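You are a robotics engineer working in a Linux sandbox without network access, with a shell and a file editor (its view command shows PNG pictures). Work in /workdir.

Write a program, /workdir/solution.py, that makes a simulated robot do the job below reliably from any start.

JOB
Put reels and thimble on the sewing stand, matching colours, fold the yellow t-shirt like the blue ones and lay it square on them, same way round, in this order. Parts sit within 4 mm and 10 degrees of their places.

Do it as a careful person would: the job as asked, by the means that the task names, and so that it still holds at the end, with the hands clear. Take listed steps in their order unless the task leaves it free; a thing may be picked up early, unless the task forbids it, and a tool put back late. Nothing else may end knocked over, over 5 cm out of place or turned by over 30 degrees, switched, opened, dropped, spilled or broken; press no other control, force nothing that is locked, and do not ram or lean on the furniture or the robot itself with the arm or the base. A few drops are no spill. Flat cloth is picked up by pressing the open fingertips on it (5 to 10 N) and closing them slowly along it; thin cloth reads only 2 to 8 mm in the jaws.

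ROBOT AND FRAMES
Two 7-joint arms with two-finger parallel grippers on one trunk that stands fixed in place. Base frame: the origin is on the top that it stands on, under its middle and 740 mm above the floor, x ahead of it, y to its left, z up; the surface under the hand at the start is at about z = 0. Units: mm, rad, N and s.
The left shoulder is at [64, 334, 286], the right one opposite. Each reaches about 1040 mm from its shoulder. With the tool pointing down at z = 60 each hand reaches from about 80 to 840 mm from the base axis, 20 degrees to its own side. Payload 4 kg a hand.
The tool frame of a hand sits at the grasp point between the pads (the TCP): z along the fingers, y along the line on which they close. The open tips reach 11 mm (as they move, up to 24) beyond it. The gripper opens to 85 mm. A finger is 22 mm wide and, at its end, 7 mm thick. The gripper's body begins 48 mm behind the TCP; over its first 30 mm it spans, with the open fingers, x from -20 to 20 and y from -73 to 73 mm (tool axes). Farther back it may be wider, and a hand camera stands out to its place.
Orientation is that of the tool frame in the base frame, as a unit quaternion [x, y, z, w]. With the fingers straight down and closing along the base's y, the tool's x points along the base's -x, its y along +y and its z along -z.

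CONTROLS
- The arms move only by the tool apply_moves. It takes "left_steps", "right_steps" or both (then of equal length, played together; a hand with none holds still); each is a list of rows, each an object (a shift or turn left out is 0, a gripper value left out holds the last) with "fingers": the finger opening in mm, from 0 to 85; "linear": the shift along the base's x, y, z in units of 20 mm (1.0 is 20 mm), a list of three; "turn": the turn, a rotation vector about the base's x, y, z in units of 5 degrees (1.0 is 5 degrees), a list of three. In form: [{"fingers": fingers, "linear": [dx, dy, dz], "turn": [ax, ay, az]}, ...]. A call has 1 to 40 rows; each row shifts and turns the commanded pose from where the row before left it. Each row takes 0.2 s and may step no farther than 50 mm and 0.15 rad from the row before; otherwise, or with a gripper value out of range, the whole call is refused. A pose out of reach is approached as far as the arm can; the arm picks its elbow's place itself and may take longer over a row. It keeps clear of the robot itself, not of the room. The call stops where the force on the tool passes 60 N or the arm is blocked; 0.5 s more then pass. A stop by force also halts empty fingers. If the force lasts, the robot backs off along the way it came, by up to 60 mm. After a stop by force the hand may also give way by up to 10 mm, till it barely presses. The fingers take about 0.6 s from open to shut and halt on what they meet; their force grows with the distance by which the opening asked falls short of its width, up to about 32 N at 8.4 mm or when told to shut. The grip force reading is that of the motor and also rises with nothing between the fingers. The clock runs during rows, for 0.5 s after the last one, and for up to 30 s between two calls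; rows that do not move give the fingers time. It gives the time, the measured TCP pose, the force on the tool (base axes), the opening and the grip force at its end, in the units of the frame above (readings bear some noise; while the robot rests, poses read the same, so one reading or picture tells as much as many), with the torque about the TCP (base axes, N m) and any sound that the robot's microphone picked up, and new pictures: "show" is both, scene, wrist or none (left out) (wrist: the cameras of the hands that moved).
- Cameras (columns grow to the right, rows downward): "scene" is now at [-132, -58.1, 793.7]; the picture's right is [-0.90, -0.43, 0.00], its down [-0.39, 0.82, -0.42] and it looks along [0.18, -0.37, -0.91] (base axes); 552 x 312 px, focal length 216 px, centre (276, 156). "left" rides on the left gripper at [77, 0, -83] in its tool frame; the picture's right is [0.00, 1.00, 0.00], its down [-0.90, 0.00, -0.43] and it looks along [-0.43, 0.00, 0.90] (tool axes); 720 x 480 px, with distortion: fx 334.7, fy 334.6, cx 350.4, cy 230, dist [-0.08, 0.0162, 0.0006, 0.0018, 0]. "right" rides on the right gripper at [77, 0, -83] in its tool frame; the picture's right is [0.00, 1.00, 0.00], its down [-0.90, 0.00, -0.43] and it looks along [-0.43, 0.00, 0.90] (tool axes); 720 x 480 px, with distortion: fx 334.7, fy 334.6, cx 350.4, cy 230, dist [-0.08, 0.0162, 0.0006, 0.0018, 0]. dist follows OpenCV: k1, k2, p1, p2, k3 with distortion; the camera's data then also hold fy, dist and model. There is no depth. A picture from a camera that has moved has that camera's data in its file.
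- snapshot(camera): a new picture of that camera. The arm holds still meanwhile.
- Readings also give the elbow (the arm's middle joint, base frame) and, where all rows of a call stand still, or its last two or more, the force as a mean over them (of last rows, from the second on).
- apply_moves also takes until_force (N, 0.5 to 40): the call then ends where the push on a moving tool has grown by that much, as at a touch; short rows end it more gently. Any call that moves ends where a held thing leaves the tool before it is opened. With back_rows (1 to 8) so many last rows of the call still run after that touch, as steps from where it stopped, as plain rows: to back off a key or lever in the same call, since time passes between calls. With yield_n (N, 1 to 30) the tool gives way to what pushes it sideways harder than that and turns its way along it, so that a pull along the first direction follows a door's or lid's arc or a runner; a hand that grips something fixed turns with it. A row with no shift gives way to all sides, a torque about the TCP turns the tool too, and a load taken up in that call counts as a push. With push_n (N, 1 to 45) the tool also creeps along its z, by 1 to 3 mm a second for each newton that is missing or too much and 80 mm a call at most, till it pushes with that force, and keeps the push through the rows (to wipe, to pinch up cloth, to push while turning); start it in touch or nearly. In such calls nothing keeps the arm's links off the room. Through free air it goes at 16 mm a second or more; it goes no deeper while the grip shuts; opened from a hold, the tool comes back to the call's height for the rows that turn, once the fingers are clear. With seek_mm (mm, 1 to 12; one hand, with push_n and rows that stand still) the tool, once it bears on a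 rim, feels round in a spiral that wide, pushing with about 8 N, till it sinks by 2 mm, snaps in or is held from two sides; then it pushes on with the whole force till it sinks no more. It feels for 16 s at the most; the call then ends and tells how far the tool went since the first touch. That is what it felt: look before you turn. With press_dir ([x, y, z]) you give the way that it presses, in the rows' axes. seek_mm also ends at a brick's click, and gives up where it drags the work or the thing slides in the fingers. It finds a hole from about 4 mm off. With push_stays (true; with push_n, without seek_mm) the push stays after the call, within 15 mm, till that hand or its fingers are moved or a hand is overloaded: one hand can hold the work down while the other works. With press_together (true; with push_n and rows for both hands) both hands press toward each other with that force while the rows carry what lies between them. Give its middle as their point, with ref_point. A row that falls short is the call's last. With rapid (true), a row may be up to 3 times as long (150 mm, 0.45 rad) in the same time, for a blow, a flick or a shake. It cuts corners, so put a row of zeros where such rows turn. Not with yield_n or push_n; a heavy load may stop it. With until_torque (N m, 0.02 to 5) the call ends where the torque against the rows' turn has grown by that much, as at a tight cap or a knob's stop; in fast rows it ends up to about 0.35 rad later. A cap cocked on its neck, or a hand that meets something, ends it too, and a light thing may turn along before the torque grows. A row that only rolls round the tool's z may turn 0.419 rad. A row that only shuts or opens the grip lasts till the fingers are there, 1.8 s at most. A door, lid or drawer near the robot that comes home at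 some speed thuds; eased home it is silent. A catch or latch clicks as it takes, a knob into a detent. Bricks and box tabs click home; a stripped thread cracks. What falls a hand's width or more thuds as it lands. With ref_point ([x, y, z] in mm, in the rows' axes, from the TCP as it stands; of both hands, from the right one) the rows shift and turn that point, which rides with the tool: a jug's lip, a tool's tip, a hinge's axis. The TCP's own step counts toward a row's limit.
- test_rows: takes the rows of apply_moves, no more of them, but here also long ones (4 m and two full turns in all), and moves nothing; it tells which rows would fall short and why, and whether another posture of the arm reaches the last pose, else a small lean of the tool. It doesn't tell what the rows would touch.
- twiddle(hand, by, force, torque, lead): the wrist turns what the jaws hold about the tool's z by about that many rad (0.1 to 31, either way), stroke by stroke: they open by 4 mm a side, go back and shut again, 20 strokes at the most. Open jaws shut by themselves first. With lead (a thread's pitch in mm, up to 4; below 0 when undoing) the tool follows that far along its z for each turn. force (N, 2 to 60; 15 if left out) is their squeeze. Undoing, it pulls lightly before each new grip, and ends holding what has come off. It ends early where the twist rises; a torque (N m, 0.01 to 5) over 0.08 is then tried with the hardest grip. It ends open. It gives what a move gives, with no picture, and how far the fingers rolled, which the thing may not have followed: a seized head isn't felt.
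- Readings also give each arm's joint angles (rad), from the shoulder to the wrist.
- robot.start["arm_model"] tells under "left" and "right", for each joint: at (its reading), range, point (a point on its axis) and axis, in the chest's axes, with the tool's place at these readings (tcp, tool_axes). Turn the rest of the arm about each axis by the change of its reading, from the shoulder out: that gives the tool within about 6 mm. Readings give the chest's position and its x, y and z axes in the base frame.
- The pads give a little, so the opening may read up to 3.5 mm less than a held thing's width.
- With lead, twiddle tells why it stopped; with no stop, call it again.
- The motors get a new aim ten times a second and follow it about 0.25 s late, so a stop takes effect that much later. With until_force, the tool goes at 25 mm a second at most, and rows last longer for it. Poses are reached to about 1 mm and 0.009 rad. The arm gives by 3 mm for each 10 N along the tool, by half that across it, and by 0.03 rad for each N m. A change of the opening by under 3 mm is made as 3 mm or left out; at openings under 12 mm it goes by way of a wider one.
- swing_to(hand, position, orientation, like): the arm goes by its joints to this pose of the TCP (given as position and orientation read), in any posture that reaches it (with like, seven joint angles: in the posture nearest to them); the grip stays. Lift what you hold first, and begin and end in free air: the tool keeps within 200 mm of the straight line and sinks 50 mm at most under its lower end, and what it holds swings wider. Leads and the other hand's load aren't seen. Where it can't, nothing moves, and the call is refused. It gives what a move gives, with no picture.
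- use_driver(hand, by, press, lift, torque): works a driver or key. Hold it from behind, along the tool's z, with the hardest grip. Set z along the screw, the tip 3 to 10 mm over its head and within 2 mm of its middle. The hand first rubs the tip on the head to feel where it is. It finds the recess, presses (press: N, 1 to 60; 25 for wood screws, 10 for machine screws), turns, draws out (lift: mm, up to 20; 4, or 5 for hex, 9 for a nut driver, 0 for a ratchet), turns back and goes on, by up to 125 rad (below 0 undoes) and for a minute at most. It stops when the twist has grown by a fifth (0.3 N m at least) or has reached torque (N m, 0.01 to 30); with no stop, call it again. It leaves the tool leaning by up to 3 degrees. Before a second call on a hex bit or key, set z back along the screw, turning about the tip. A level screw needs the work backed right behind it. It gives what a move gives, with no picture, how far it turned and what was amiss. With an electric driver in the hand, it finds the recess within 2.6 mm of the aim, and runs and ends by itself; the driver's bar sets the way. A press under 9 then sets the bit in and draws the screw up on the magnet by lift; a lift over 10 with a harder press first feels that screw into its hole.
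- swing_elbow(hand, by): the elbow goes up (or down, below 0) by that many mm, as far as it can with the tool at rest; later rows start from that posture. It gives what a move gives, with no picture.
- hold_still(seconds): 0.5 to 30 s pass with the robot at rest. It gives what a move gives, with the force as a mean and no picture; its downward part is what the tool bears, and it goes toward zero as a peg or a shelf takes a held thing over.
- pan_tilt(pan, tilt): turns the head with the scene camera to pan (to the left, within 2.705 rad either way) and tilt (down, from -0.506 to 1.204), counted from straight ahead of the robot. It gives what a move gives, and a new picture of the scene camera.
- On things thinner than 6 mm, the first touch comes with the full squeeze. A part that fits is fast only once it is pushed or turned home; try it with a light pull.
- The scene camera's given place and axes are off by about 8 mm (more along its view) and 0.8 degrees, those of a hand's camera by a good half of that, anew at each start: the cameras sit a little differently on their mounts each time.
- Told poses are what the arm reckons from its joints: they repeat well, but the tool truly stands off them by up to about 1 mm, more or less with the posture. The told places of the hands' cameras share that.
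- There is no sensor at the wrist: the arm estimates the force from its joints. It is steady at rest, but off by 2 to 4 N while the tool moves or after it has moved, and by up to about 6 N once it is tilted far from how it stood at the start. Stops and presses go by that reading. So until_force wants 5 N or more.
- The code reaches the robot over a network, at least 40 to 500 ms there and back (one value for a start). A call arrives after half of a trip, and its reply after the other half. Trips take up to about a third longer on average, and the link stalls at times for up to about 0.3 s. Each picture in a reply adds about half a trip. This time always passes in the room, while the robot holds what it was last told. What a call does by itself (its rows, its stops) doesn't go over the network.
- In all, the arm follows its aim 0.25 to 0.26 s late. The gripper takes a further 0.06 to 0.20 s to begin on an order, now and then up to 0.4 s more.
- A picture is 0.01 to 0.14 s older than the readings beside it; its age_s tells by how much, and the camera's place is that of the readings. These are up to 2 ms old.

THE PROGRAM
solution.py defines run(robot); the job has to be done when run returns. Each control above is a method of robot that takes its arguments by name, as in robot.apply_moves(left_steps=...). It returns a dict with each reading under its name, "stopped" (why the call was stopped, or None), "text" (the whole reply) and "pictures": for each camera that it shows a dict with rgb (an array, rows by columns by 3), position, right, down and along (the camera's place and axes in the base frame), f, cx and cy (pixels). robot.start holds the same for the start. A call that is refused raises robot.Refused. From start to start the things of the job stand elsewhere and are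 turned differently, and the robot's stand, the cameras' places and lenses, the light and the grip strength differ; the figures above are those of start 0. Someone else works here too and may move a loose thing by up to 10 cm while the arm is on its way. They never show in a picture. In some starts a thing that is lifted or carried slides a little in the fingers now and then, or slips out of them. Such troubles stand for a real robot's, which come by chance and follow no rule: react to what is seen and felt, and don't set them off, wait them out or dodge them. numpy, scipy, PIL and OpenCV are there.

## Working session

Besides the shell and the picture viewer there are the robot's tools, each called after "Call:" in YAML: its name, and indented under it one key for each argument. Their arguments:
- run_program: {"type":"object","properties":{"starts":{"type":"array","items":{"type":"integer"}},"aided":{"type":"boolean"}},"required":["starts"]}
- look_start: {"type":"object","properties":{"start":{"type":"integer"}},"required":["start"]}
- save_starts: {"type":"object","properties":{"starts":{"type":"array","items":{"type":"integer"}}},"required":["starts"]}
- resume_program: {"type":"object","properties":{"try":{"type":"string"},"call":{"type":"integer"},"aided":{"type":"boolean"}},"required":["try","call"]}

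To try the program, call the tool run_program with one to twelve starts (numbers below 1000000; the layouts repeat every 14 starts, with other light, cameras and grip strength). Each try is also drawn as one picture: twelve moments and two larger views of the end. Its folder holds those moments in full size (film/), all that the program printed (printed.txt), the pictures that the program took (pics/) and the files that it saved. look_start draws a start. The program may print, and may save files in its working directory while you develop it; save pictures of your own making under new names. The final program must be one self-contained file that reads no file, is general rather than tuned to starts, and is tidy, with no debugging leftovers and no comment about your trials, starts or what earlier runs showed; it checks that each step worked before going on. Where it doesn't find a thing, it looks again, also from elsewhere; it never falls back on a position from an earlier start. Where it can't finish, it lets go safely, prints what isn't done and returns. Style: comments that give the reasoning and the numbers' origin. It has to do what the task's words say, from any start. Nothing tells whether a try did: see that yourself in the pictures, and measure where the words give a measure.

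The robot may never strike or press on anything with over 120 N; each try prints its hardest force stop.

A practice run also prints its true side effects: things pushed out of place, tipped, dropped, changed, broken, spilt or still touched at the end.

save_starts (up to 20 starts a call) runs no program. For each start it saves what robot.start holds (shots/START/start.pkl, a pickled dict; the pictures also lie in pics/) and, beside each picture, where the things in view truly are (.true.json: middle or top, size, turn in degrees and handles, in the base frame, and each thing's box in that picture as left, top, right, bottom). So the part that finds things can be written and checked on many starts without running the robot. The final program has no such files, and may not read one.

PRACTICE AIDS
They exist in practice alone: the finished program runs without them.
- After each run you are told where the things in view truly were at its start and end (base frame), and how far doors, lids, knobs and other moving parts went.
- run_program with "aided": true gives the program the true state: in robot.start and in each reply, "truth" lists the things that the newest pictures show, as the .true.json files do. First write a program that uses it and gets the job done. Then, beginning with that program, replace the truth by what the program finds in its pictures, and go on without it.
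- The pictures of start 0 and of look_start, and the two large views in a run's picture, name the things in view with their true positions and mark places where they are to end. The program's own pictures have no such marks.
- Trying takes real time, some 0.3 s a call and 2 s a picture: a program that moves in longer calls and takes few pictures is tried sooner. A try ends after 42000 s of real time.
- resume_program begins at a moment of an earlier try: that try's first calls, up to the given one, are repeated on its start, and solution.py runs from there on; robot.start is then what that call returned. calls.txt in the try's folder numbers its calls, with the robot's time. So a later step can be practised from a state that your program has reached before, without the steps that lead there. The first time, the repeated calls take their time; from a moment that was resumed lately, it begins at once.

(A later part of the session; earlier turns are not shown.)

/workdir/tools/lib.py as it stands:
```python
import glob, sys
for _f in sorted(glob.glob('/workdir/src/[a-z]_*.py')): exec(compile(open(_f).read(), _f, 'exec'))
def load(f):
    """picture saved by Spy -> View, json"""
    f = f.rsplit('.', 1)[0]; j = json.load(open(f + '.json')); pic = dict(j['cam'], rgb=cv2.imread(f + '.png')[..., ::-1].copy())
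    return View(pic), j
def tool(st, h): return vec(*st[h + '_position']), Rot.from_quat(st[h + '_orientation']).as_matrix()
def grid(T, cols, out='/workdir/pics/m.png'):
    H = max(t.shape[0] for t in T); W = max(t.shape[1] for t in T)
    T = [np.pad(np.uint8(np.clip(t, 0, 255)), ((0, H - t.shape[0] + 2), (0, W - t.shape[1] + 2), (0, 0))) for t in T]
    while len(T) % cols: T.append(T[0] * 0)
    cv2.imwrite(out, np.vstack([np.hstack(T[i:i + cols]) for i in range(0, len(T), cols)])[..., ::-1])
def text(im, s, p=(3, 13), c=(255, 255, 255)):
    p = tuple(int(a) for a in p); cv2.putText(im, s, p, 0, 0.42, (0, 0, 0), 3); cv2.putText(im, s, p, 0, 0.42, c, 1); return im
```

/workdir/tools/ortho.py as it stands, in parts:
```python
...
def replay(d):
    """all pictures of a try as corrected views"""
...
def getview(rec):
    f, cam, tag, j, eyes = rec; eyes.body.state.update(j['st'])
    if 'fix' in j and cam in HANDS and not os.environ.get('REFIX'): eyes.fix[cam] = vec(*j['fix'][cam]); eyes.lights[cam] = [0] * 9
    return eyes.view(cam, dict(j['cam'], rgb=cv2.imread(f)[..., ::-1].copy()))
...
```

```bash
cd /workdir && cat src/d_find.py src/e_scene.py
```

```text
# ---------------------------------------------------------------- finding things

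def share(views, points, allowed):
    """Which share of each set of points has an allowed kind, over the pictures that show them."""
    hits = seen = 0
    for view in views:
        kind = view.shows(view.project(points))
        hits, seen = hits + (kind & allowed > 0), seen + (kind > 0)
    return ((hits + 0.004) / (seen + 0.01)).mean(-1)  # a hidden point counts 0.4


def edge_strength(view, curves, in_hand=False):
    """Mean contrast across the edges of each trial; `curves` is trials by edges by points by 3."""
    uv = view.project(curves)
    across = unit(np.gradient(uv, axis=-2))[..., ::-1] * (-1.2, 1.2)
    step = norm(sample(view.colour, uv + across) - sample(view.colour, uv - across))
    return np.where(view.shows(uv) | in_hand, step / (step + 0.4), 0.15).mean((-1, -2))


def peaks(poses, scores, least, apart):
    """The best poses that score enough and lie apart."""
    found = []
    for k in np.argsort(-scores)[:np.count_nonzero(scores > least)]:
        if all(norm(poses[k, :2] - pose[:2]) > apart for pose in found):
            found.append(poses[k])
    return found


def nearest_views(views, point, count=1):
    """The pictures that show most of a spot's surroundings, from nearest."""
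    return sorted(views, key=lambda v: norm(v.eye - point) / v.focal[0] / share([v], point + ring(20), ANY) ** 3)[:count]


class Table:
    """The grey top inside its wooden rim, and how far the room is open beyond it."""

    RIM = 25.0

    def __init__(self, views):
        plan = Plan(views, vec(60, 0), 1400, cell=7.0, z=0.0)
        middle = len(plan.kinds) // 2
        woody = ndimage.binary_dilation(plan.kinds & (WOOD | BROWN))
        self.edges, self.walls = np.zeros((2, 2)), np.zeros((2, 2))
        band = slice(middle - 50, middle + 50)  # the robot's own width is sure to be on the top
        for axis, (wood, seen) in enumerate(((woody, plan.kinds > 0), (woody.T, plan.kinds.T > 0))):
            lines, ends = (wood & seen)[band].sum(0) / (seen[band].sum(0) + 1), []
            for end, way in enumerate((-1, 1)):
                outward = lines[middle::way]
                edge = np.argmax(outward >= min(0.65, outward.max()))
                # Where the floorboards show well beyond the rim, no wall can be nearer.
                floor = plan.cell * np.argmin(np.append(ndimage.maximum_filter1d(outward[edge:], 3) > 0.35, False))
                self.edges[end, axis] = plan.points[middle, middle, axis] + way * (edge + 0.5) * plan.cell
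                self.walls[end, axis] = self.edges[end, axis] + way * (floor if floor > 130 else 2 * self.RIM)
                ends.append(middle + way * edge)
            band = slice(*ends)
        self.middle = at(self.edges.mean(0))

    def inside(self, points):
        """How far within the rim points are."""
        return np.minimum(points[..., :2] - self.edges[0], self.edges[1] - points[..., :2]).min(-1)

    def spots(self, spacing, yaws=(0,), near=None, radius=160):
        """Poses to try: all over the top, or about a point."""
        low, high = self.edges + vec(-self.RIM, self.RIM)[:, None]
        if near is not None:
            low, high = np.maximum(low, near[:2] - radius), np.minimum(high, near[:2] + radius)
        return combinations(*(np.arange(a, b, spacing) for a, b in zip(low, high)), yaws)


def on_leaflet(*spots):
    """The leaflet is an A3 sheet that leans back by 27 degrees; spots count from the middle of its foot."""
    return np.array([(along, 0.45 * up, 0.89 * up) for along, up in spots])


LEAFLET_PICTURES = on_leaflet((-135, 50), (-98, 30), (-60, 50), (65, 68), (100, 35), (135, 68), (-160, 172), (-110, 172))
LEAFLET_PAPER = on_leaflet((-185, 40), (-175, 110), (-15, 30), (20, 30), (0, 110), (175, 30), (180, 110),
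                           (-175, 235), (-67, 225), (68, 225), (100, 283))
LEAFLET_BULK = np.vstack([on_leaflet((-215, 0), (215, 0), (-215, 305), (215, 305)), [(-215, 195, 0), (215, 195, 0)]])


def find_leaflet(views, table):
    """Where the leaflet stands, from its dark pictures on blank paper, or None."""
    def score(poses):
        return (share(views, placed(LEAFLET_PICTURES, poses), BROWN | DARK | RED | GREEN)
                * share(views, placed(LEAFLET_PAPER, poses), GREY)
                * (table.inside(placed(LEAFLET_BULK, poses)).min(-1) > -60))

    poses = table.spots(28, np.arange(0, 6.28, 0.2))
    facing = norm(placed(-Y, poses) - table.middle) < norm(placed(Y, poses) - table.middle)
    poses = poses[facing]
    fits = [climb(score, pose, (30, 30, 0.2)) for pose in poses[np.argsort(-score(poses))[:8]]]
    pose, value = max(fits, key=lambda fit: fit[1])
    return pose if value > 0.5 else None


THREADS = {"red": RED, "green": GREEN, "blue": BLUE, "white": GREY}
DECK, PIN_TOP, POST_TOP = 16.0, 48.0, 62.0          # heights on the stand
STAND_RADIUS, SEAT_RADIUS = 63.6, 18.0
SEATS = ring(43.0, DECK, 4)
STAND_EDGES = np.concatenate([SEATS[:, None] + ring(SEAT_RADIUS, 0, 24), ring(STAND_RADIUS, DECK, 48).reshape(2, 24, 3)])

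Stand = namedtuple("Stand", "middle seats")


def find_stand(views, table, near=None):
    """The stand's middle and its seats by colour, or None."""
    deck = np.vstack([ring(20, DECK, 8), ring(59, DECK, 16)])
    poses = table.spots(7, near=near)
    scores = (share(views, placed(deck, poses), BROWN | WOOD)
              - share(views, placed(ring(82, 6, 16), poses), BROWN | WOOD))
    if scores.max() < 0.35:
        return None
    pose = poses[scores.argmax()]
    view, = nearest_views(views, at(pose))
    poses = pose + combinations(np.arange(-12, 13, 3), np.arange(-12, 13, 3), np.arange(0, 1.57, 0.07))
    inside, around = ((SEATS[:, None] + ring(SEAT_RADIUS + d)).reshape(-1, 3) for d in (-2.5, 2.5))
    scores = share([view], placed(around, poses), BROWN | WOOD) - share([view], placed(inside, poses), BROWN | WOOD)
    pose, strength = climb(lambda p: edge_strength(view, placed(STAND_EDGES, p)), poses[scores.argmax()], (2.5, 2.5, 0.05))
    seats = placed(SEATS, pose)
    fits = np.array([share([view], seats[:, None] + ring(SEAT_RADIUS - 2.5, 0, 24), k) for k in THREADS.values()])
    order = linear_sum_assignment(-fits)[1]
    if np.sort(fits[range(4), order])[1] < 0.45:  # three colours seen settle the fourth
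        return None
    return Stand(at(pose, DECK), dict(zip(THREADS, seats[order])))


REEL_RADIUS, REEL_HEIGHT, THREAD_RADIUS, HOLE_RADIUS = 14.1, 38.0, 12.0, 3.1
THIMBLE_RADIUS, THIMBLE_HEIGHT, ROUNDING = 10.0, 23.0, 7.0

# A reel, named by its colour, or the thimble; the thimble's axis points to its dome.
Part = namedtuple("Part", "name centre axis")


def facing(view, centres, axes):
    """For each pose of a round part: the direction to its front as the camera sees it, to its side, and its axis."""
    side = unit(np.cross(axes, view.eye - centres))
    return np.stack([np.cross(side, axes), side, axes + 0 * side], -2)


def part_edges(view, name, centres, axes, sweep=1.45):
    """The edges that a part shows in each of several like poses, `sweep` rad to either side of its front."""
    look = np.mean((unit(view.eye - centres) * axes).sum(1))
    half = np.array([toward(a) for a in np.linspace(-sweep, sweep, 14)])
    if name == "thimble":
        # The top is a flat ring with a rounded shoulder; its outline is the ring's, grown by the rounding.
        outward = np.outer(half[:, 0], (-look, 0, np.sqrt(1 - look ** 2))) + np.outer(half[:, 1], Y)
        top, foot = (THIMBLE_HEIGHT / 2 - ROUNDING) * UP, -THIMBLE_HEIGHT / 2 * UP
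        edges = [top + (THIMBLE_RADIUS - ROUNDING) * unit(outward * (1, 1, 0)) + ROUNDING * outward,
                 foot + np.sign(look) * THIMBLE_RADIUS * half]
        edges += [s * THIMBLE_RADIUS * Y + np.linspace(foot, top, 14) for s in (1, -1)]
    else:
        end = np.sign(look) * REEL_HEIGHT / 2 * UP
        edges = [s * r * half + end for s in (1, -1) for r in (REEL_RADIUS, HOLE_RADIUS)]
        edges += [REEL_RADIUS * half - end, REEL_RADIUS * half + 0.84 * end, THREAD_RADIUS * half - 0.84 * end]
        edges += [s * THREAD_RADIUS * Y + np.linspace(-0.5 * end, 0.2 * end, 14) for s in (1, -1)]
    edges = edges if sweep > 1 else edges[:-2]
    return centres[:, None, None] + np.array(edges) @ facing(view, centres, axes)[:, None]


def thread_colour(view, part):
    """The colour of a reel's thread, or None where the flange hides too much of it."""
    look = part.axis @ unit(view.eye - part.centre)
    front = np.array([THREAD_RADIUS * toward(a) + z * UP for a in (-0.5, 0, 0.5) for z in (-9, -5, -1, 3)])
    points = part.centre + front @ facing(view, part.centre, np.sign(look) * part.axis)
    shares = {name: share([view], points, kind | DARK * (kind == GREY)) for name, kind in THREADS.items()}
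    shares["white"] -= 0.35  # shade and blur make any thread look greyer than it is
    name = max(shares, key=shares.get)
    return name if shares[name] > 0.4 and abs(look) < 0.94 else None


def in_cloth(view, point):
    """Brass has the shirt's colour, but the thimble's patch is under 600 square mm."""
    labels = ndimage.label(view.kinds == YELLOW)[0]
    label = sample(np.float32(labels), np.round(view.project(point + ring(4)))).max()
    return np.count_nonzero(labels == label) * (norm(view.eye - point) / view.focal[0]) ** 2 > 1800


def upright_parts(views, table, near=None):
    """The reels and the thimble that stand on the top."""
    poses, found = table.spots(4, near=near), []
    for name, kind, z, inner, outer, height in (("reel", WOOD | BROWN, REEL_HEIGHT, 9, 20, REEL_HEIGHT),
                                                ("thimble", YELLOW, 12, 5, 24, THIMBLE_HEIGHT)):
        likely = poses[share(views, placed([(inner, 0, z)], poses), kind) > 0.45]
        scores = (share(views, placed(ring(inner, z), likely), kind)
                  - 1.3 * share(views, placed(ring(outer, z, 16), likely), kind | WOOD))
        for pose in peaks(likely, scores, 0.45, 24):
            for view in nearest_views(views, at(pose, z), 2):
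                centre, strength = climb(lambda c: edge_strength(view, part_edges(view, name, c, UP[None])),
                                         at(pose, height / 2), (5, 5, 0))
                part = Part(name, centre, UP)
                if strength > 0.36 and (name == "reel" or not in_cloth(view, centre)):
                    found.append(part._replace(name=thread_colour(view, part) or name) if name == "reel" else part)
                    break
    return found


# ---------------------------------------------------------------- the survey

DOWN = tool_axes(-UP, X)
CAMERA = vec(77, 0, -83)    # a hand camera's place in its tool frame


def leaning(yaw, lean=0.0):
    """Fingers down with the camera toward `yaw`; a lean swings the fingers to the camera's side and lifts it."""
    return turn(UP, yaw) @ turn(Y, -lean) @ DOWN


class Scene:
    """The robot with what it knows of the top and the larger things on it."""

    def __init__(self, robot):
        self.body = Body(robot)
        self.eyes = Eyes(self.body)
        self.table = self.stand = None

    def explore(self):
        """Finds the top with the head alone, so that the hands know where they may go to look closer."""
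        room = self.body.room
        sweep = [self.eyes.view("scene", self.body.call("pan_tilt", pan=pan, tilt=1.15)["pictures"]["scene"])
                 for pan in (-1.1, 1.1, 0)]
        self.table = Table(sweep)
        room.low, room.high = self.table.walls
        views = self.survey()
        self.table = Table(sweep + views)
        room.low, room.high = self.table.walls
        leaflet = find_leaflet(sweep + views, self.table)
        if leaflet is not None:
            # Its print shows a stand and reels, so it is masked in every picture.
            self.eyes.leaflet = placed(LEAFLET_BULK, leaflet)
            rows = ((25, 30, 75), (75, 35, 170), (150, 50, 270))  # from the foot: distance, radius, height
            room.things["leaflet"] = [(*placed((along, back, 0), leaflet)[:2], radius, height)
                                      for back, radius, height in rows for along in range(-180, 181, 45)]
            for view in views:
                view.cover(self.eyes.leaflet)
        return views

    def survey(self, variant=0):
        """Pictures of the whole top from four places along it; each variant looks from other sides."""
        (_, right), (front, left) = self.table.edges
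        x = np.clip(front - 110, 330, 400) - (0, 50, 50, -60)[variant % 4]
        stations = np.linspace(left - 190, right + 190, 4)
        views = []
        for ys in (stations[1::2], stations[::2]):
            yaw = (0, 1.1, -1.1, 0)[variant % 4]
            lean = 0.45 - np.arctan2(x + CAMERA[0] - self.table.middle[0], 500) if yaw == 0 else 0.15
            reply = self.body.move({h: Key(vec(x, y, 420), leaning(yaw, lean), 85) for h, y in zip(HANDS, ys)},
                                   show="wrist")
            views += [self.eyes.view(h, reply["pictures"][h]) for h in HANDS]
        return views

    def note_cloth(self, views):
        """Tells the planner where the shirts lie."""
        plan = Plan(views, self.table.middle, np.ptp(self.table.edges, axis=0) / 2, cell=6.0, z=20.0)
        for name, kind, height in (("pile", BLUE, 45), ("shirt", YELLOW, 65)):
            patch = plan.patch(plan.kinds == kind)
            if patch.any():
                rim = plan.contour(patch)[::4]
                self.body.room.things[name] = [(*(p + 12 * unit(rim.mean(0) - p))[:2], 15, height) for p in rim]

    def note_stand(self, stand):
        self.stand = stand
        self.body.room.things["stand"] = [(*stand.middle[:2], STAND_RADIUS - 6, DECK + REEL_HEIGHT),
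                                          (*stand.middle[:2], THIMBLE_RADIUS, POST_TOP + 3)]

    def look_from(self, hand, key):
        return self.eyes.view(hand, self.body.travel(hand, key, show="wrist")["pictures"][hand])
```

```bash
cd /workdir && cat src/f_parts.py src/z_dev.py exp/r1.py; cat tools/ortho.py tools/mk.sh
```

```text
# ---------------------------------------------------------------- reels and thimble

YAWS = np.arange(16) * np.pi / 8


def size(name):
    """Width and height of a part."""
    return (2 * THIMBLE_RADIUS, THIMBLE_HEIGHT) if name == "thimble" else (2 * REEL_RADIUS, REEL_HEIGHT)


def grip_reach(height, lean):
    """How far beyond the TCP a part's middle sits when the 22 mm wide fingertips stay 3 mm over its foot."""
    return finger_reach(25) - (height / 2 - 3 - 11 * np.sin(abs(lean))) / np.cos(lean)


def viewpoint(spot, R, angle, distance, fingers=None):
    """The hand's place from which its camera sees a spot this far off the fingers' direction."""
    return Key(spot - R @ (CAMERA + distance * vec(-np.sin(angle), 0, np.cos(angle))), R, fingers)


def best_yaw(body, hand, centre, lean, reach, span=None):
    """The easiest way round to hold an upright part at a place, and its cost; `span` is that of the open fingers."""
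    trials = []
    for yaw in YAWS:
        key = Key(centre, leaning(yaw, lean), None, EXACT, reach)
        q, cost = body.posture(hand, key, rounds=6)
        if span:
            pads = centre + np.outer((0.5, -0.5), span * key.R[:, 1])
            cost += 0.005 * (np.maximum(22 - body.room.gap(pads), 0) ** 2).sum()
        trials.append((cost + 0.01 * q[6] ** 2, key))
    return min(trials, key=lambda trial: trial[0])


def plan_transfer(body, part, goal):
    """Hand, lean and the grips at both ends.  Close to its own foot an arm can only come in leaning."""
    width, height = size(part.name)
    plans = []
    for lean in (0, 0.2, 0.4, 0.55, 0.7):
        for hand in sorted(HANDS, key=lambda h: norm(body.arm[h].shoulder - goal)):
            if not plans or min(plans, key=lambda plan: plan[0])[0] > 0.25 + 3 * lean ** 2:
                reach = grip_reach(height, lean)
                cost, take = best_yaw(body, hand, part.centre, lean, reach, width + 30)
                more, put = best_yaw(body, hand, goal, lean, reach)
                plans.append((cost + more + 3 * lean ** 2, hand, lean, take, put))
    return min(plans, key=lambda plan: plan[0])


def held_pose(view, body, hand, name, centre, axis):
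    """Where a part sits in the fingers, which let it slide and swing only in their own plane."""
    R = body.axes(hand)

    def poses(trials):
        return (centre + trials[:, :1] * R[:, 0] + trials[:, 1:2] * R[:, 2],
                Rot.from_rotvec(trials[:, 2:] * R[:, 1]).apply(axis))

    def score(trials):
        return edge_strength(view, part_edges(view, name, *poses(trials), 0.9), True) - 0.001 * norm(trials * (1, 1, 30))

    trials = combinations(np.arange(-8, 8.1, 0.7), np.arange(-4, 18.1, 0.7), np.arange(-0.36, 0.37, 0.06))
    best, strength = climb(score, trials[score(trials).argmax()], (1, 1, 0.07))
    log('   HELD', best * (1, 1, 57), round(strength, 2))
    return Part(name, *(a[0] for a in poses(best[None])))


# ================= development only
import os, time, json, builtins, pickle, traceback
np.set_printoptions(precision=1, suppress=True, linewidth=160)
_LOG = []
def log(*a):
    if not os.path.exists('.link'): return builtins.print(*a)
    if not _LOG: _LOG.append(open('log.txt', 'w'))
    builtins.print(*a, file=_LOG[0], flush=True)
class Spy:
    def __init__(s, robot):
        s._r = robot; s.start = robot.start; s.Refused = robot.Refused; s.n = 0; s.k = 0; s.truth = {}; s.t = robot.start.get('time_s', 0); s.tag = ''; s.st = {}
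        if 'left_position' not in s.start: s.start = dict(s.start, **{k: v for k, v in robot.hold_still(seconds=0.5).items() if k != 'pictures'})
        if 'arm_model' not in s.start: s.start = dict(s.start, arm_model=ARM_MODEL)
        s.note(s.start); globals()['SPY'] = s
    def note(s, r):
        s.st.update({k: v for k, v in r.items() if k.startswith(('left_', 'right_', 'head'))})
        for t in r.get('truth', []):
            if t['name'] == 'folded blue t-shirt' and t['centre'][2] < 20: continue
            s.truth[t['name']] = t
    def shirt(s):
        t = s.truth.get('yellow t-shirt')
        if t: log('   SHIRT', np.int_(t['own_corners']).tolist(), np.int_(t['neck']).tolist(), t['lies_open'], t['top_z'])
        return t
    def __getattr__(s, name):
        def f(**kw):
            t = time.time(); s.n += 1
            try: r = getattr(s._r, name)(**kw)
            except s.Refused as e:
                log(f'#{s.n} {name} REFUSED', e); raise
            s.note(r); who = [f.name for f in traceback.extract_stack()[:-1] if f.name not in ('call', 'play', 'move', 'shift', 'grip', 'snap', 'travel', 'look', '<listcomp>', '<dictcomp>', '<lambda>')][-1]
            hs = [h for h in HANDS if h + '_steps' in kw or kw.get('hand') == h]
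            extra = [l[:170] for l in r['text'].split('\n') if not l.startswith(('time_s', 'left_', 'right_', 'chest', 'head', 'taken', 'stopped')) and 'joints allow' not in l]
            if 'time_s' in r:
                n = len(kw.get(hs[0] + '_steps', [])) if hs else ''
                log(f"#{s.n} {who}{'' if name == 'apply_moves' else ':' + name} {n} t{r['time_s']:.0f} +{r['time_s'] - s.t:.1f} r{time.time() - t:.0f}",
                    *[f"{h[0]}:{np.round(r[h + '_position']).astype(int).tolist()} w{r[h + '_grip_width']} F{r[h + '_ft_force']} q{np.round(r[h + '_joint angles'], 1).tolist()}".replace(', ', ',') for h in hs],
                    (r['stopped'] or '').replace('the force on the tool changed by as much as was asked', 'TOUCH').split('; the commanded')[0][:150], extra or '')
                s.t = r['time_s']
            for cam, pic in r['pictures'].items():
                s.k += 1; nm = f'v{s.k:03d}_{cam}_{s.tag or who}'
                cv2.imwrite(nm + '.png', pic['rgb'][..., ::-1]); log(f'#{s.n} pic', nm)
                json.dump(dict(cam={k: (v.tolist() if hasattr(v, 'tolist') else v) for k, v in pic.items() if k != 'rgb'}, truth=s.truth, call=s.n, st=s.st, **({'fix': {h: EYES.fix[h].tolist() for h in HANDS}} if 'EYES' in globals() else {})), open(nm + '.json', 'w'))
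            return r
        return f
ARM_MODEL = {'left': {'at': [0.83671, 0.64839, 0.11659, 0.72867, -0.07138, 1.76732, 2.38377], 'range': [[-3.05433, 3.05433], [-2.19911, 2.19911], [-3.05433, 3.05433], [0.03491, 2.53073], [-3.05433, 3.05433], [-2.04204, 2.04204], [-3.05433, 3.05433]], 'point': [[60.0, 330.0, -128.3], [64.0, 333.6, 0.0], [153.8, 243.5, 167.7], [234.6, 144.5, 335.0], [378.8, -0.6, 375.2], [454.2, -72.2, 395.9], [454.1, -72.3, 228.4]], 'axis': [[0.0, 0.0, -1.0], [0.7425, 0.6699, 0.0], [0.4045, -0.4484, 0.7971], [0.6754, 0.7341, 0.0702], [0.7124, -0.6741, 0.1952], [0.6872, 0.7264, 0.0002], [0.0001, 0.0002, -1.0]], 'slides': [False, False, False, False, False, False, False], 'tcp': [454.1, -72.2, 86.4], 'tool_axes': [[-1.0, -0.0001, -0.0001], [-0.0001, 1.0, 0.0002], [0.0001, 0.0002, -1.0]]}, 'right': {'at': [-1.35577, 0.4105, 0.31556, 1.40848, -0.12531, 1.34355, -1.46398], 'range': [[-3.05433, 3.05433], [-2.19911, 2.19911], [-3.05433, 3.05433], [0.03491, 2.53073], [-3.05433, 3.05433], [-2.04204, 2.04204], [-3.05433, 3.05433]], 'point': [[60.0, -330.0, -128.3], [54.7, -331.1, 0.0], [66.4, -414.5, 192.9], [90.6, -497.0, 385.1], [75.7, -699.4, 337.1], [65.1, -802.1, 313.2], [64.9, -801.9, 145.7]], 'axis': [[0.0, 0.0, 1.0], [0.977, 0.2133, 0.0], [-0.0851, 0.3899, -0.9169], [0.9895, -0.0752, -0.1238], [0.1019, 0.9688, 0.2261], [0.9946, -0.1041, -0.0022], [0.0021, -0.001, 1.0]], 'slides': [False, False, False, False, False, False, False], 'tcp': [64.6, -801.8, 3.7], 'tool_axes': [[-1.0, -0.0025, 0.0021], [-0.0025, 1.0, 0.001], [-0.0021, 0.001, -1.0]]}}

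def true(name):
    t = SPY.truth['brass thimble' if name == 'thimble' else 'sewing stand' if name == 'stand' else name + ' thread reel']; return vec(*t['centre']), t
def run(robot):
    global EYES
    sc = Scene(Spy(robot)); b = sc.body; EYES = sc.eyes
    n = int(os.getcwd().split('start')[-1]) // 14
    views = sc.explore(); sc.note_cloth(views); sc.note_stand(find_stand(views, sc.table))
    parts = [p for p in upright_parts(views, sc.table) if norm(at(p.centre - sc.stand.middle)) > 72]
    log('   PARTS', [(p.name, p.centre) for p in parts])
    for k, part in enumerate(parts):
        goal = lambda name: at(sc.stand.middle, 53) if name not in THREADS else sc.stand.seats[name] + 19 * UP
        cost, h, lean, take, put = plan_transfer(b, part, goal(part.name))
        for _ in range(2):
            b.make_way(h, [take, put]); SPY.tag = 'part'
            view = sc.look_from(h, viewpoint(part.centre, take.R, lean + 0.47 if lean < .3 else lean - 0.42, 200, 85))
            was = part
            part = min([p for p in upright_parts([view], sc.table, part.centre) if (p.name == 'thimble') == (part.name == 'thimble')], key=lambda p: norm(p.centre - part.centre))
            log('   PART', part.name, h, lean, part.name != 'reel' and part.centre - true(part.name)[0])
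            if part.name == was.name or part.name == 'reel': part = part._replace(name=was.name); break
            cost, h, lean, take, put = plan_transfer(b, part, goal(part.name))
        w, ht = size(part.name); take = take._replace(p=part.centre, fingers=w + 22); SPY.tag = 'close'
        b.move({h: take._replace(p=take.p + (ht + 6) * UP)}, show='wrist' if part.name == 'thimble' else 'none')
        b.move({h: take}, step=5, until_force=10)
        b.grip([h], w - 10)
        b.shift({h: 85 * UP}, step=30)
        if n > 0 and (k < 2 or k == 4) or n > 1:
            b.move({h: Key(at(part.centre, 50 + 10 * k), turn(take.R[:, 1], -0.3 * (k % 2) - 0.2) @ take.R, None, EXACT, take.reach)}); b.grip([h], 85); b.call('hold_still', seconds=2); SPY.tag = 'drop'
            sc.look_from(h, viewpoint(part.centre, take.R, 0.3, 300, 85)); c, t = true(part.name); log('   DROP', c - part.centre, t['tilt'])
            if c[2] > 0: sc.look_from(h, viewpoint(c, take.R, 0.45, 170, 85))
            continue
        SPY.tag = 'stand'
        view = sc.look_from(h, viewpoint(sc.stand.middle, put.R, 0.26, 215))
        st = find_stand([view], sc.table, sc.stand.middle); c, t = true('stand')
        log('   STAND', st and (st.middle - c, np.degrees(wrap(bearing(st.seats['green'] - st.middle) - np.radians(t['yaw'] + 45)))))
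        if st: sc.note_stand(st)
        held = held_pose(view, b, h, part.name, b.position(h, take.reach), b.axes(h) @ take.R.T @ UP)
        put = put._replace(p=goal(part.name)); top = POST_TOP if part.name == 'thimble' else PIN_TOP; SPY.tag = 'over'
        b.move({h: [put._replace(p=at(put.p, 72 + ht / 2)), put._replace(p=at(put.p, top + 8 + ht / 2))]}, show='wrist')
        log('   OVER', b.position(h, put.reach) - put.p)
        b.move({h: put._replace(p=put.p - 8 * UP)}, step=4, until_force=6)
        log('   DOWN', b.position(h, put.reach) - put.p)
        b.grip([h], w + 16); SPY.tag = 'after'
        b.shift({h: 90 * UP}, step=30, show='wrist'); c, t = true(part.name); log('   SEATED', c - put.p, t['tilt'])
"""ortho.py run tags [starts] : rows = tries, columns = stages, top-down views"""
exec(open('/workdir/tools/lib.py').read())
class Rb:
    def __init__(s, st): s.start = dict(st, arm_model=ARM_MODEL); s.start['chest position'] = [0, 0, 285.7]
def replay(d):
    """all pictures of a try as corrected views"""
    out = []; eyes = None
    for f in sorted(glob.glob(d + '/v*.png')):
        j = json.load(open(f[:-4] + '.json')); _, cam, tag = os.path.basename(f)[:-4].split('_', 2)
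        if eyes is None:
            eyes = Eyes.__new__(Eyes); eyes.body = Body(Rb(j['st'])); eyes.lights = {h: [] for h in HANDS}; eyes.leaflet = np.zeros((0, 3)); eyes.fix = {h: np.zeros(6) for h in HANDS}
        out.append((f, cam, tag, j, eyes))
    return out
def getview(rec):
    f, cam, tag, j, eyes = rec; eyes.body.state.update(j['st'])
    if 'fix' in j and cam in HANDS and not os.environ.get('REFIX'): eyes.fix[cam] = vec(*j['fix'][cam]); eyes.lights[cam] = [0] * 9
    return eyes.view(cam, dict(j['cam'], rgb=cv2.imread(f)[..., ::-1].copy()))
def groups(d, tags=None):
    G = []
    for r in replay(d):
        if r[1] == 'scene' or (tags and r[2] not in tags): continue
        if G and G[-1][-1][2] == r[2] and r[3]['call'] - G[-1][-1][3]['call'] <= 1: G[-1].append(r)
        else: G.append([r])
    return G
def picture(views, mid, half, cell, z=4):
    W = []
    for v in views:
        w = copy(v); w.colour = v.rgb * (130 / np.median(v.rgb[np.abs(v.colour).max(2) < .1], 0)).astype(np.float32); W.append(w)
    p = Plan(W, mid, half, cell, z); return p, np.uint8(np.clip(p.colour, 0, 255)).copy()
def zoom(v, c, parts=(), half=60, k=2, label=''):
    uv = np.int32(np.clip(v.project(c), half, vec(720, 480) - half)); im = np.uint8(np.clip((v.rgb / np.percentile(v.rgb, 90)) ** .8 * 170, 0, 255))[uv[1] - half:uv[1] + half, uv[0] - half:uv[0] + half]
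    im = cv2.resize(im, None, fx=k, fy=k, interpolation=cv2.INTER_CUBIC)
    for p in parts:
        for q in ((v.project(part_edges(v, p.name, p.centre[None], p.axis[None])).reshape(-1, 2) - uv + half + .5) * k).astype(int):
            if (q >= 0).all() and (q < len(im)).all(): im[q[1], q[0]] = (0, 255, 255)
    return text(im, label)
if __name__ == '__main__':
    run, tags = sys.argv[1], sys.argv[2].split(','); cell = float(os.environ.get('CELL', 2.2)); rows = []
    ds = [f'/workdir/runs/{run}_start{s}' for s in sys.argv[3:]] or sorted(glob.glob(f'/workdir/runs/{run}_start*'), key=lambda d: int(d.split('start')[1]))
    for d in ds:
        row = []
        for g in groups(d, tags):
            t = g[-1][3]['truth'].get('yellow t-shirt'); V = [getview(r) for r in g]
            p = Plan(V, np.mean([v.ground(vec(350, 200)) for v in V], 0), 450, 6); m = p.patch(yellow(p.colour)); mid = (p.points[m].min(0) + p.points[m].max(0)) / 2 if m.any() else p.points.mean((0, 1))
            p, im = picture(V, mid, vec(*eval(os.environ.get('HALF', '250,270'))), cell, 50 if g[0][2] == 'end' else 4)
            im = im[::-1].copy()
            if t and not os.environ.get('PLAIN'):
                for k, c in zip('0123N', t['own_corners'] + [t['neck']]):
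                    u = p.cells(vec(*c)); text(im, k, (u[0] - 4, len(im) - u[1] + 4), (255, 120, 255))
            row.append(text(im, f"{d.split('start')[1]} {g[0][2]} #{g[0][3]['call']}"))
        rows.append(row)
    if os.environ.get('COLS'): grid(sum(rows, []), int(os.environ['COLS']))
    else:
        n = max(map(len, rows)); grid(sum([r + [r[0] * 0] * (n - len(r)) for r in rows if r], []), n)
#!/bin/bash
# mk.sh exp files... : development build
cd /workdir; cat src/[a-y]_*.py src/z_dev.py "$@" > solution.py; python3 -m py_compile solution.py && echo built
```

```bash
cd /workdir && cat tools/lib.py && ls runs | tr '\n' ' ' && ls runs/012_start1 && grep -h -E "STAND|HELD|OVER|DOWN|SEATED|PART " runs/012_start1/log.txt runs/012_start3/log.txt 2>/dev/null | head -70
```

```text
import glob, sys
for _f in sorted(glob.glob('/workdir/src/[a-z]_*.py')): exec(compile(open(_f).read(), _f, 'exec'))
def load(f):
    """picture saved by Spy -> View, json"""
    f = f.rsplit('.', 1)[0]; j = json.load(open(f + '.json')); pic = dict(j['cam'], rgb=cv2.imread(f + '.png')[..., ::-1].copy())
    return View(pic), j
def tool(st, h): return vec(*st[h + '_position']), Rot.from_quat(st[h + '_orientation']).as_matrix()
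def grid(T, cols, out='/workdir/pics/m.png'):
    H = max(t.shape[0] for t in T); W = max(t.shape[1] for t in T)
    T = [np.pad(np.uint8(np.clip(t, 0, 255)), ((0, H - t.shape[0] + 2), (0, W - t.shape[1] + 2), (0, 0))) for t in T]
    while len(T) % cols: T.append(T[0] * 0)
    cv2.imwrite(out, np.vstack([np.hstack(T[i:i + cols]) for i in range(0, len(T), cols)])[..., ::-1])
def text(im, s, p=(3, 13), c=(255, 255, 255)):
    p = tuple(int(a) for a in p); cv2.putText(im, s, p, 0, 0.42, (0, 0, 0), 3); cv2.putText(im, s, p, 0, 0.42, c, 1); return im
002_start1 003_start0 004_start9 005_start1 005_start12 005_start6 005_start9 006_start1 006_start12 006_start13 006_start2 006_start3 006_start4 006_start6 006_start9 007_start20 007_start6 007_start8 007_start9 008_start12 008_start20 008_start26 008_start34 008_start6 008_start9 009_start104 009_start118 009_start132 009_start146 009_start160 009_start20 009_start34 009_start48 009_start6 009_start62 009_start76 009_start90 010_start104 010_start118 010_start132 010_start146 010_start160 010_start20 010_start34 010_start48 010_start6 010_start62 010_start76 010_start90 011_start0 011_start1 011_start10 011_start11 011_start12 011_start13 011_start2 011_start3 011_start4 011_start5 011_start7 011_start8 012_start0 012_start10 012_start16 012_start3 012_start36 012_start5 012_start7 012_start9 ls: cannot access 'runs/012_start1': No such file or directory
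```

```bash
cd /workdir && ls runs/012_start3 | tr '\n' ' ' && grep -h -E "STAND|HELD|OVER|DOWN|SEATED|PART " runs/012_start3/log.txt runs/012_start9/log.txt 2>/dev/null | head -64
sed -i 's/^THIMBLE_RADIUS, THIMBLE_HEIGHT, ROUNDING = .*/THIMBLE_RADIUS, THIMBLE_HEIGHT, ROUNDING = 9.6, 23.0, 4.3/; s/DECK, PIN_TOP, POST_TOP = 16.0, 48.0, 62.0/DECK, PIN_TOP, POST_TOP = 16.0, 53.0, 62.0/' src/d_find.py
cat > /tmp/o1.py <<'E'
__name__='x'; exec(open('/workdir/tools/ortho.py').read())
T=[]
for s in (3,9):
    for r in replay(f'/workdir/runs/012_start{s}'):
        if r[2]=='over':
            v=getview(r); T.append(text(cv2.resize(np.uint8(v.rgb),None,fx=.7,fy=.7),f'{s}'))
grid(T[1:7],3)
E
python3 /tmp/o1.py
```

```text
calls.txt film film.png log.txt pics printed.txt solution.py v001_scene_explore.json v001_scene_explore.png v002_scene_explore.json v002_scene_explore.png v003_scene_explore.json v003_scene_explore.png v004_right_survey.json v004_right_survey.png v005_left_survey.json v005_left_survey.png v006_right_survey.json v006_right_survey.png v007_left_survey.json v007_left_survey.png v008_right_part.json v008_right_part.png v009_right_part.json v009_right_part.png v010_right_stand.json v010_right_stand.png v011_right_over.json v011_right_over.png v012_right_after.json v012_right_after.png v013_right_part.json v013_right_part.png v014_right_part.json v014_right_part.png v015_right_stand.json v015_right_stand.png v016_right_over.json v016_right_over.png v017_right_after.json v017_right_after.png v018_right_part.json v018_right_part.png v019_right_part.json v019_right_part.png v020_right_stand.json v020_right_stand.png v021_right_over.json v021_right_over.png v022_right_after.json v022_right_after.png v023_right_part.json v023_right_part.png v024_right_part.json v024_right_part.png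 v025_right_stand.json v025_right_stand.png v026_right_over.json v026_right_over.png v027_right_after.json v027_right_after.png v028_right_part.json v028_right_part.png v029_right_close.json v029_right_close.png v030_right_close.json v030_right_close.png v031_right_stand.json v031_right_stand.png v032_right_over.json v032_right_over.png v033_right_after.json v033_right_after.png    PART white right 0 [ 0.9 -1.3  0. ]
   PART white right 0.2 [ 0.7 -1.   0. ]
   STAND (array([ -0.5,   0.2, -19. ]), np.float64(-0.5033781166783612))
   HELD [-2.2  1.6 -1.3] 0.33
   OVER [-0.8  0.1 43.9]
   DOWN [1.2 0.3 4.1]
   SEATED [ 1.4 -0.9  4. ] 0
   PART blue right 0 [ 2.  -1.4  0. ]
   PART blue right 0 [ 2.2 -1.5  0. ]
   STAND (array([ -0.3,  -1.1, -19. ]), np.float64(0.14210424758441714))
   HELD [-0.2  0.7  0.5] 0.29
   OVER [ 0.7  0.6 43.8]
   DOWN [-0.6  0.1  4.4]
   SEATED [-0.4  1.   4. ] 0
   PART green right 0 [ 0.8 -0.8  0. ]
   PART green right 0 [ 0.8 -0.8  0. ]
   STAND (array([ -0.4,  -1.1, -19. ]), np.float64(-0.1479556362005222))
   HELD [-3.4  1.3  0. ] 0.35
   OVER [-0.1 -0.4 44.2]
   DOWN [ 0.8 -0.3  4.3]
   SEATED [2.4 3.6 4. ] 0
   PART red right 0 [ 1. -1.  0.]
   PART red right 0 [ 1.2 -1.2  0. ]
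   STAND (array([  0.1,  -0.7, -19. ]), np.float64(0.35428727927957887))
   HELD [-0.4  0.7  0.4] 0.36
   OVER [-0.4 -0.1 43. ]
   DOWN [ 0.1 -0.1  3.6]
   SEATED [0.8 0.6 4. ] 0
   PART thimble right 0.4 [-0.2  2.7 -0.5]
   STAND (array([  1. ,  -0.3, -19. ]), np.float64(0.06422739549453771))
   HELD [  6.3   5.3 -11.4] 0.27
   OVER [ 0.7  1.1 28.4]
   DOWN [ 0.5 -0.4  2.2]
   SEATED [-2.  -1.7  3. ] 0
   PART blue right 0.2 [ 0.5 -0.   0. ]
   PART blue right 0.2 [ 0.6 -0.4  0. ]
   STAND (array([ -0.8,  -0.8, -19. ]), np.float64(0.07580469537578302))
   HELD [  0.8   6.9 -16.9] 0.2
   OVER [-0.3 -0.2 43.8]
   DOWN [-0.6 -0.1 37.6]
   SEATED [ -56.4 -148.   -18. ] 90
   PART white right 0.2 [0.4 0.1 0. ]
   PART white right 0.2 [0.7 0.3 0. ]
   STAND (array([  0.6,  -0.9, -19. ]), np.float64(0.04679870699728909))
   HELD [-2.3 -0.3 -1.3] 0.29
   OVER [-0.1 -0.4 44. ]
   DOWN [-0.8  0.7 36. ]
   SEATED [-0.5 -0.4  4. ] 0
   PART red right 0.2 [ 1.  -0.1  0. ]
   PART red right 0 [1.5 0.5 0. ]
   STAND (array([  1.6,   0.7, -19. ]), np.float64(-0.38650062557037845))
   HELD [-1.9  1.1  1.1] 0.34
   OVER [ 0.3  0.6 44.5]
   DOWN [-0.7  0.  35.7]
   SEATED [-0.6  0.4  4. ] 0
   PART green right 0.2 [ 0.8 -0.9  0. ]
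   STAND (array([ -1.2,  -0.3, -19. ]), np.float64(0.6913762265194133))
   HELD [-0.5  0.6  1.1] 0.29
   OVER [-0.4  0.7 43.3]
   DOWN [ 0.   0.4 36.8]
   SEATED [0.8 0.9 4. ] 0
   PART thimble right 0.2 [-0.3  1.8 -0.5]
   STAND (array([  0.3,  -2.4, -19. ]), np.float64(0.6913762265194133))
   HELD [ 1.3 -1.8  5.6] 0.21
```

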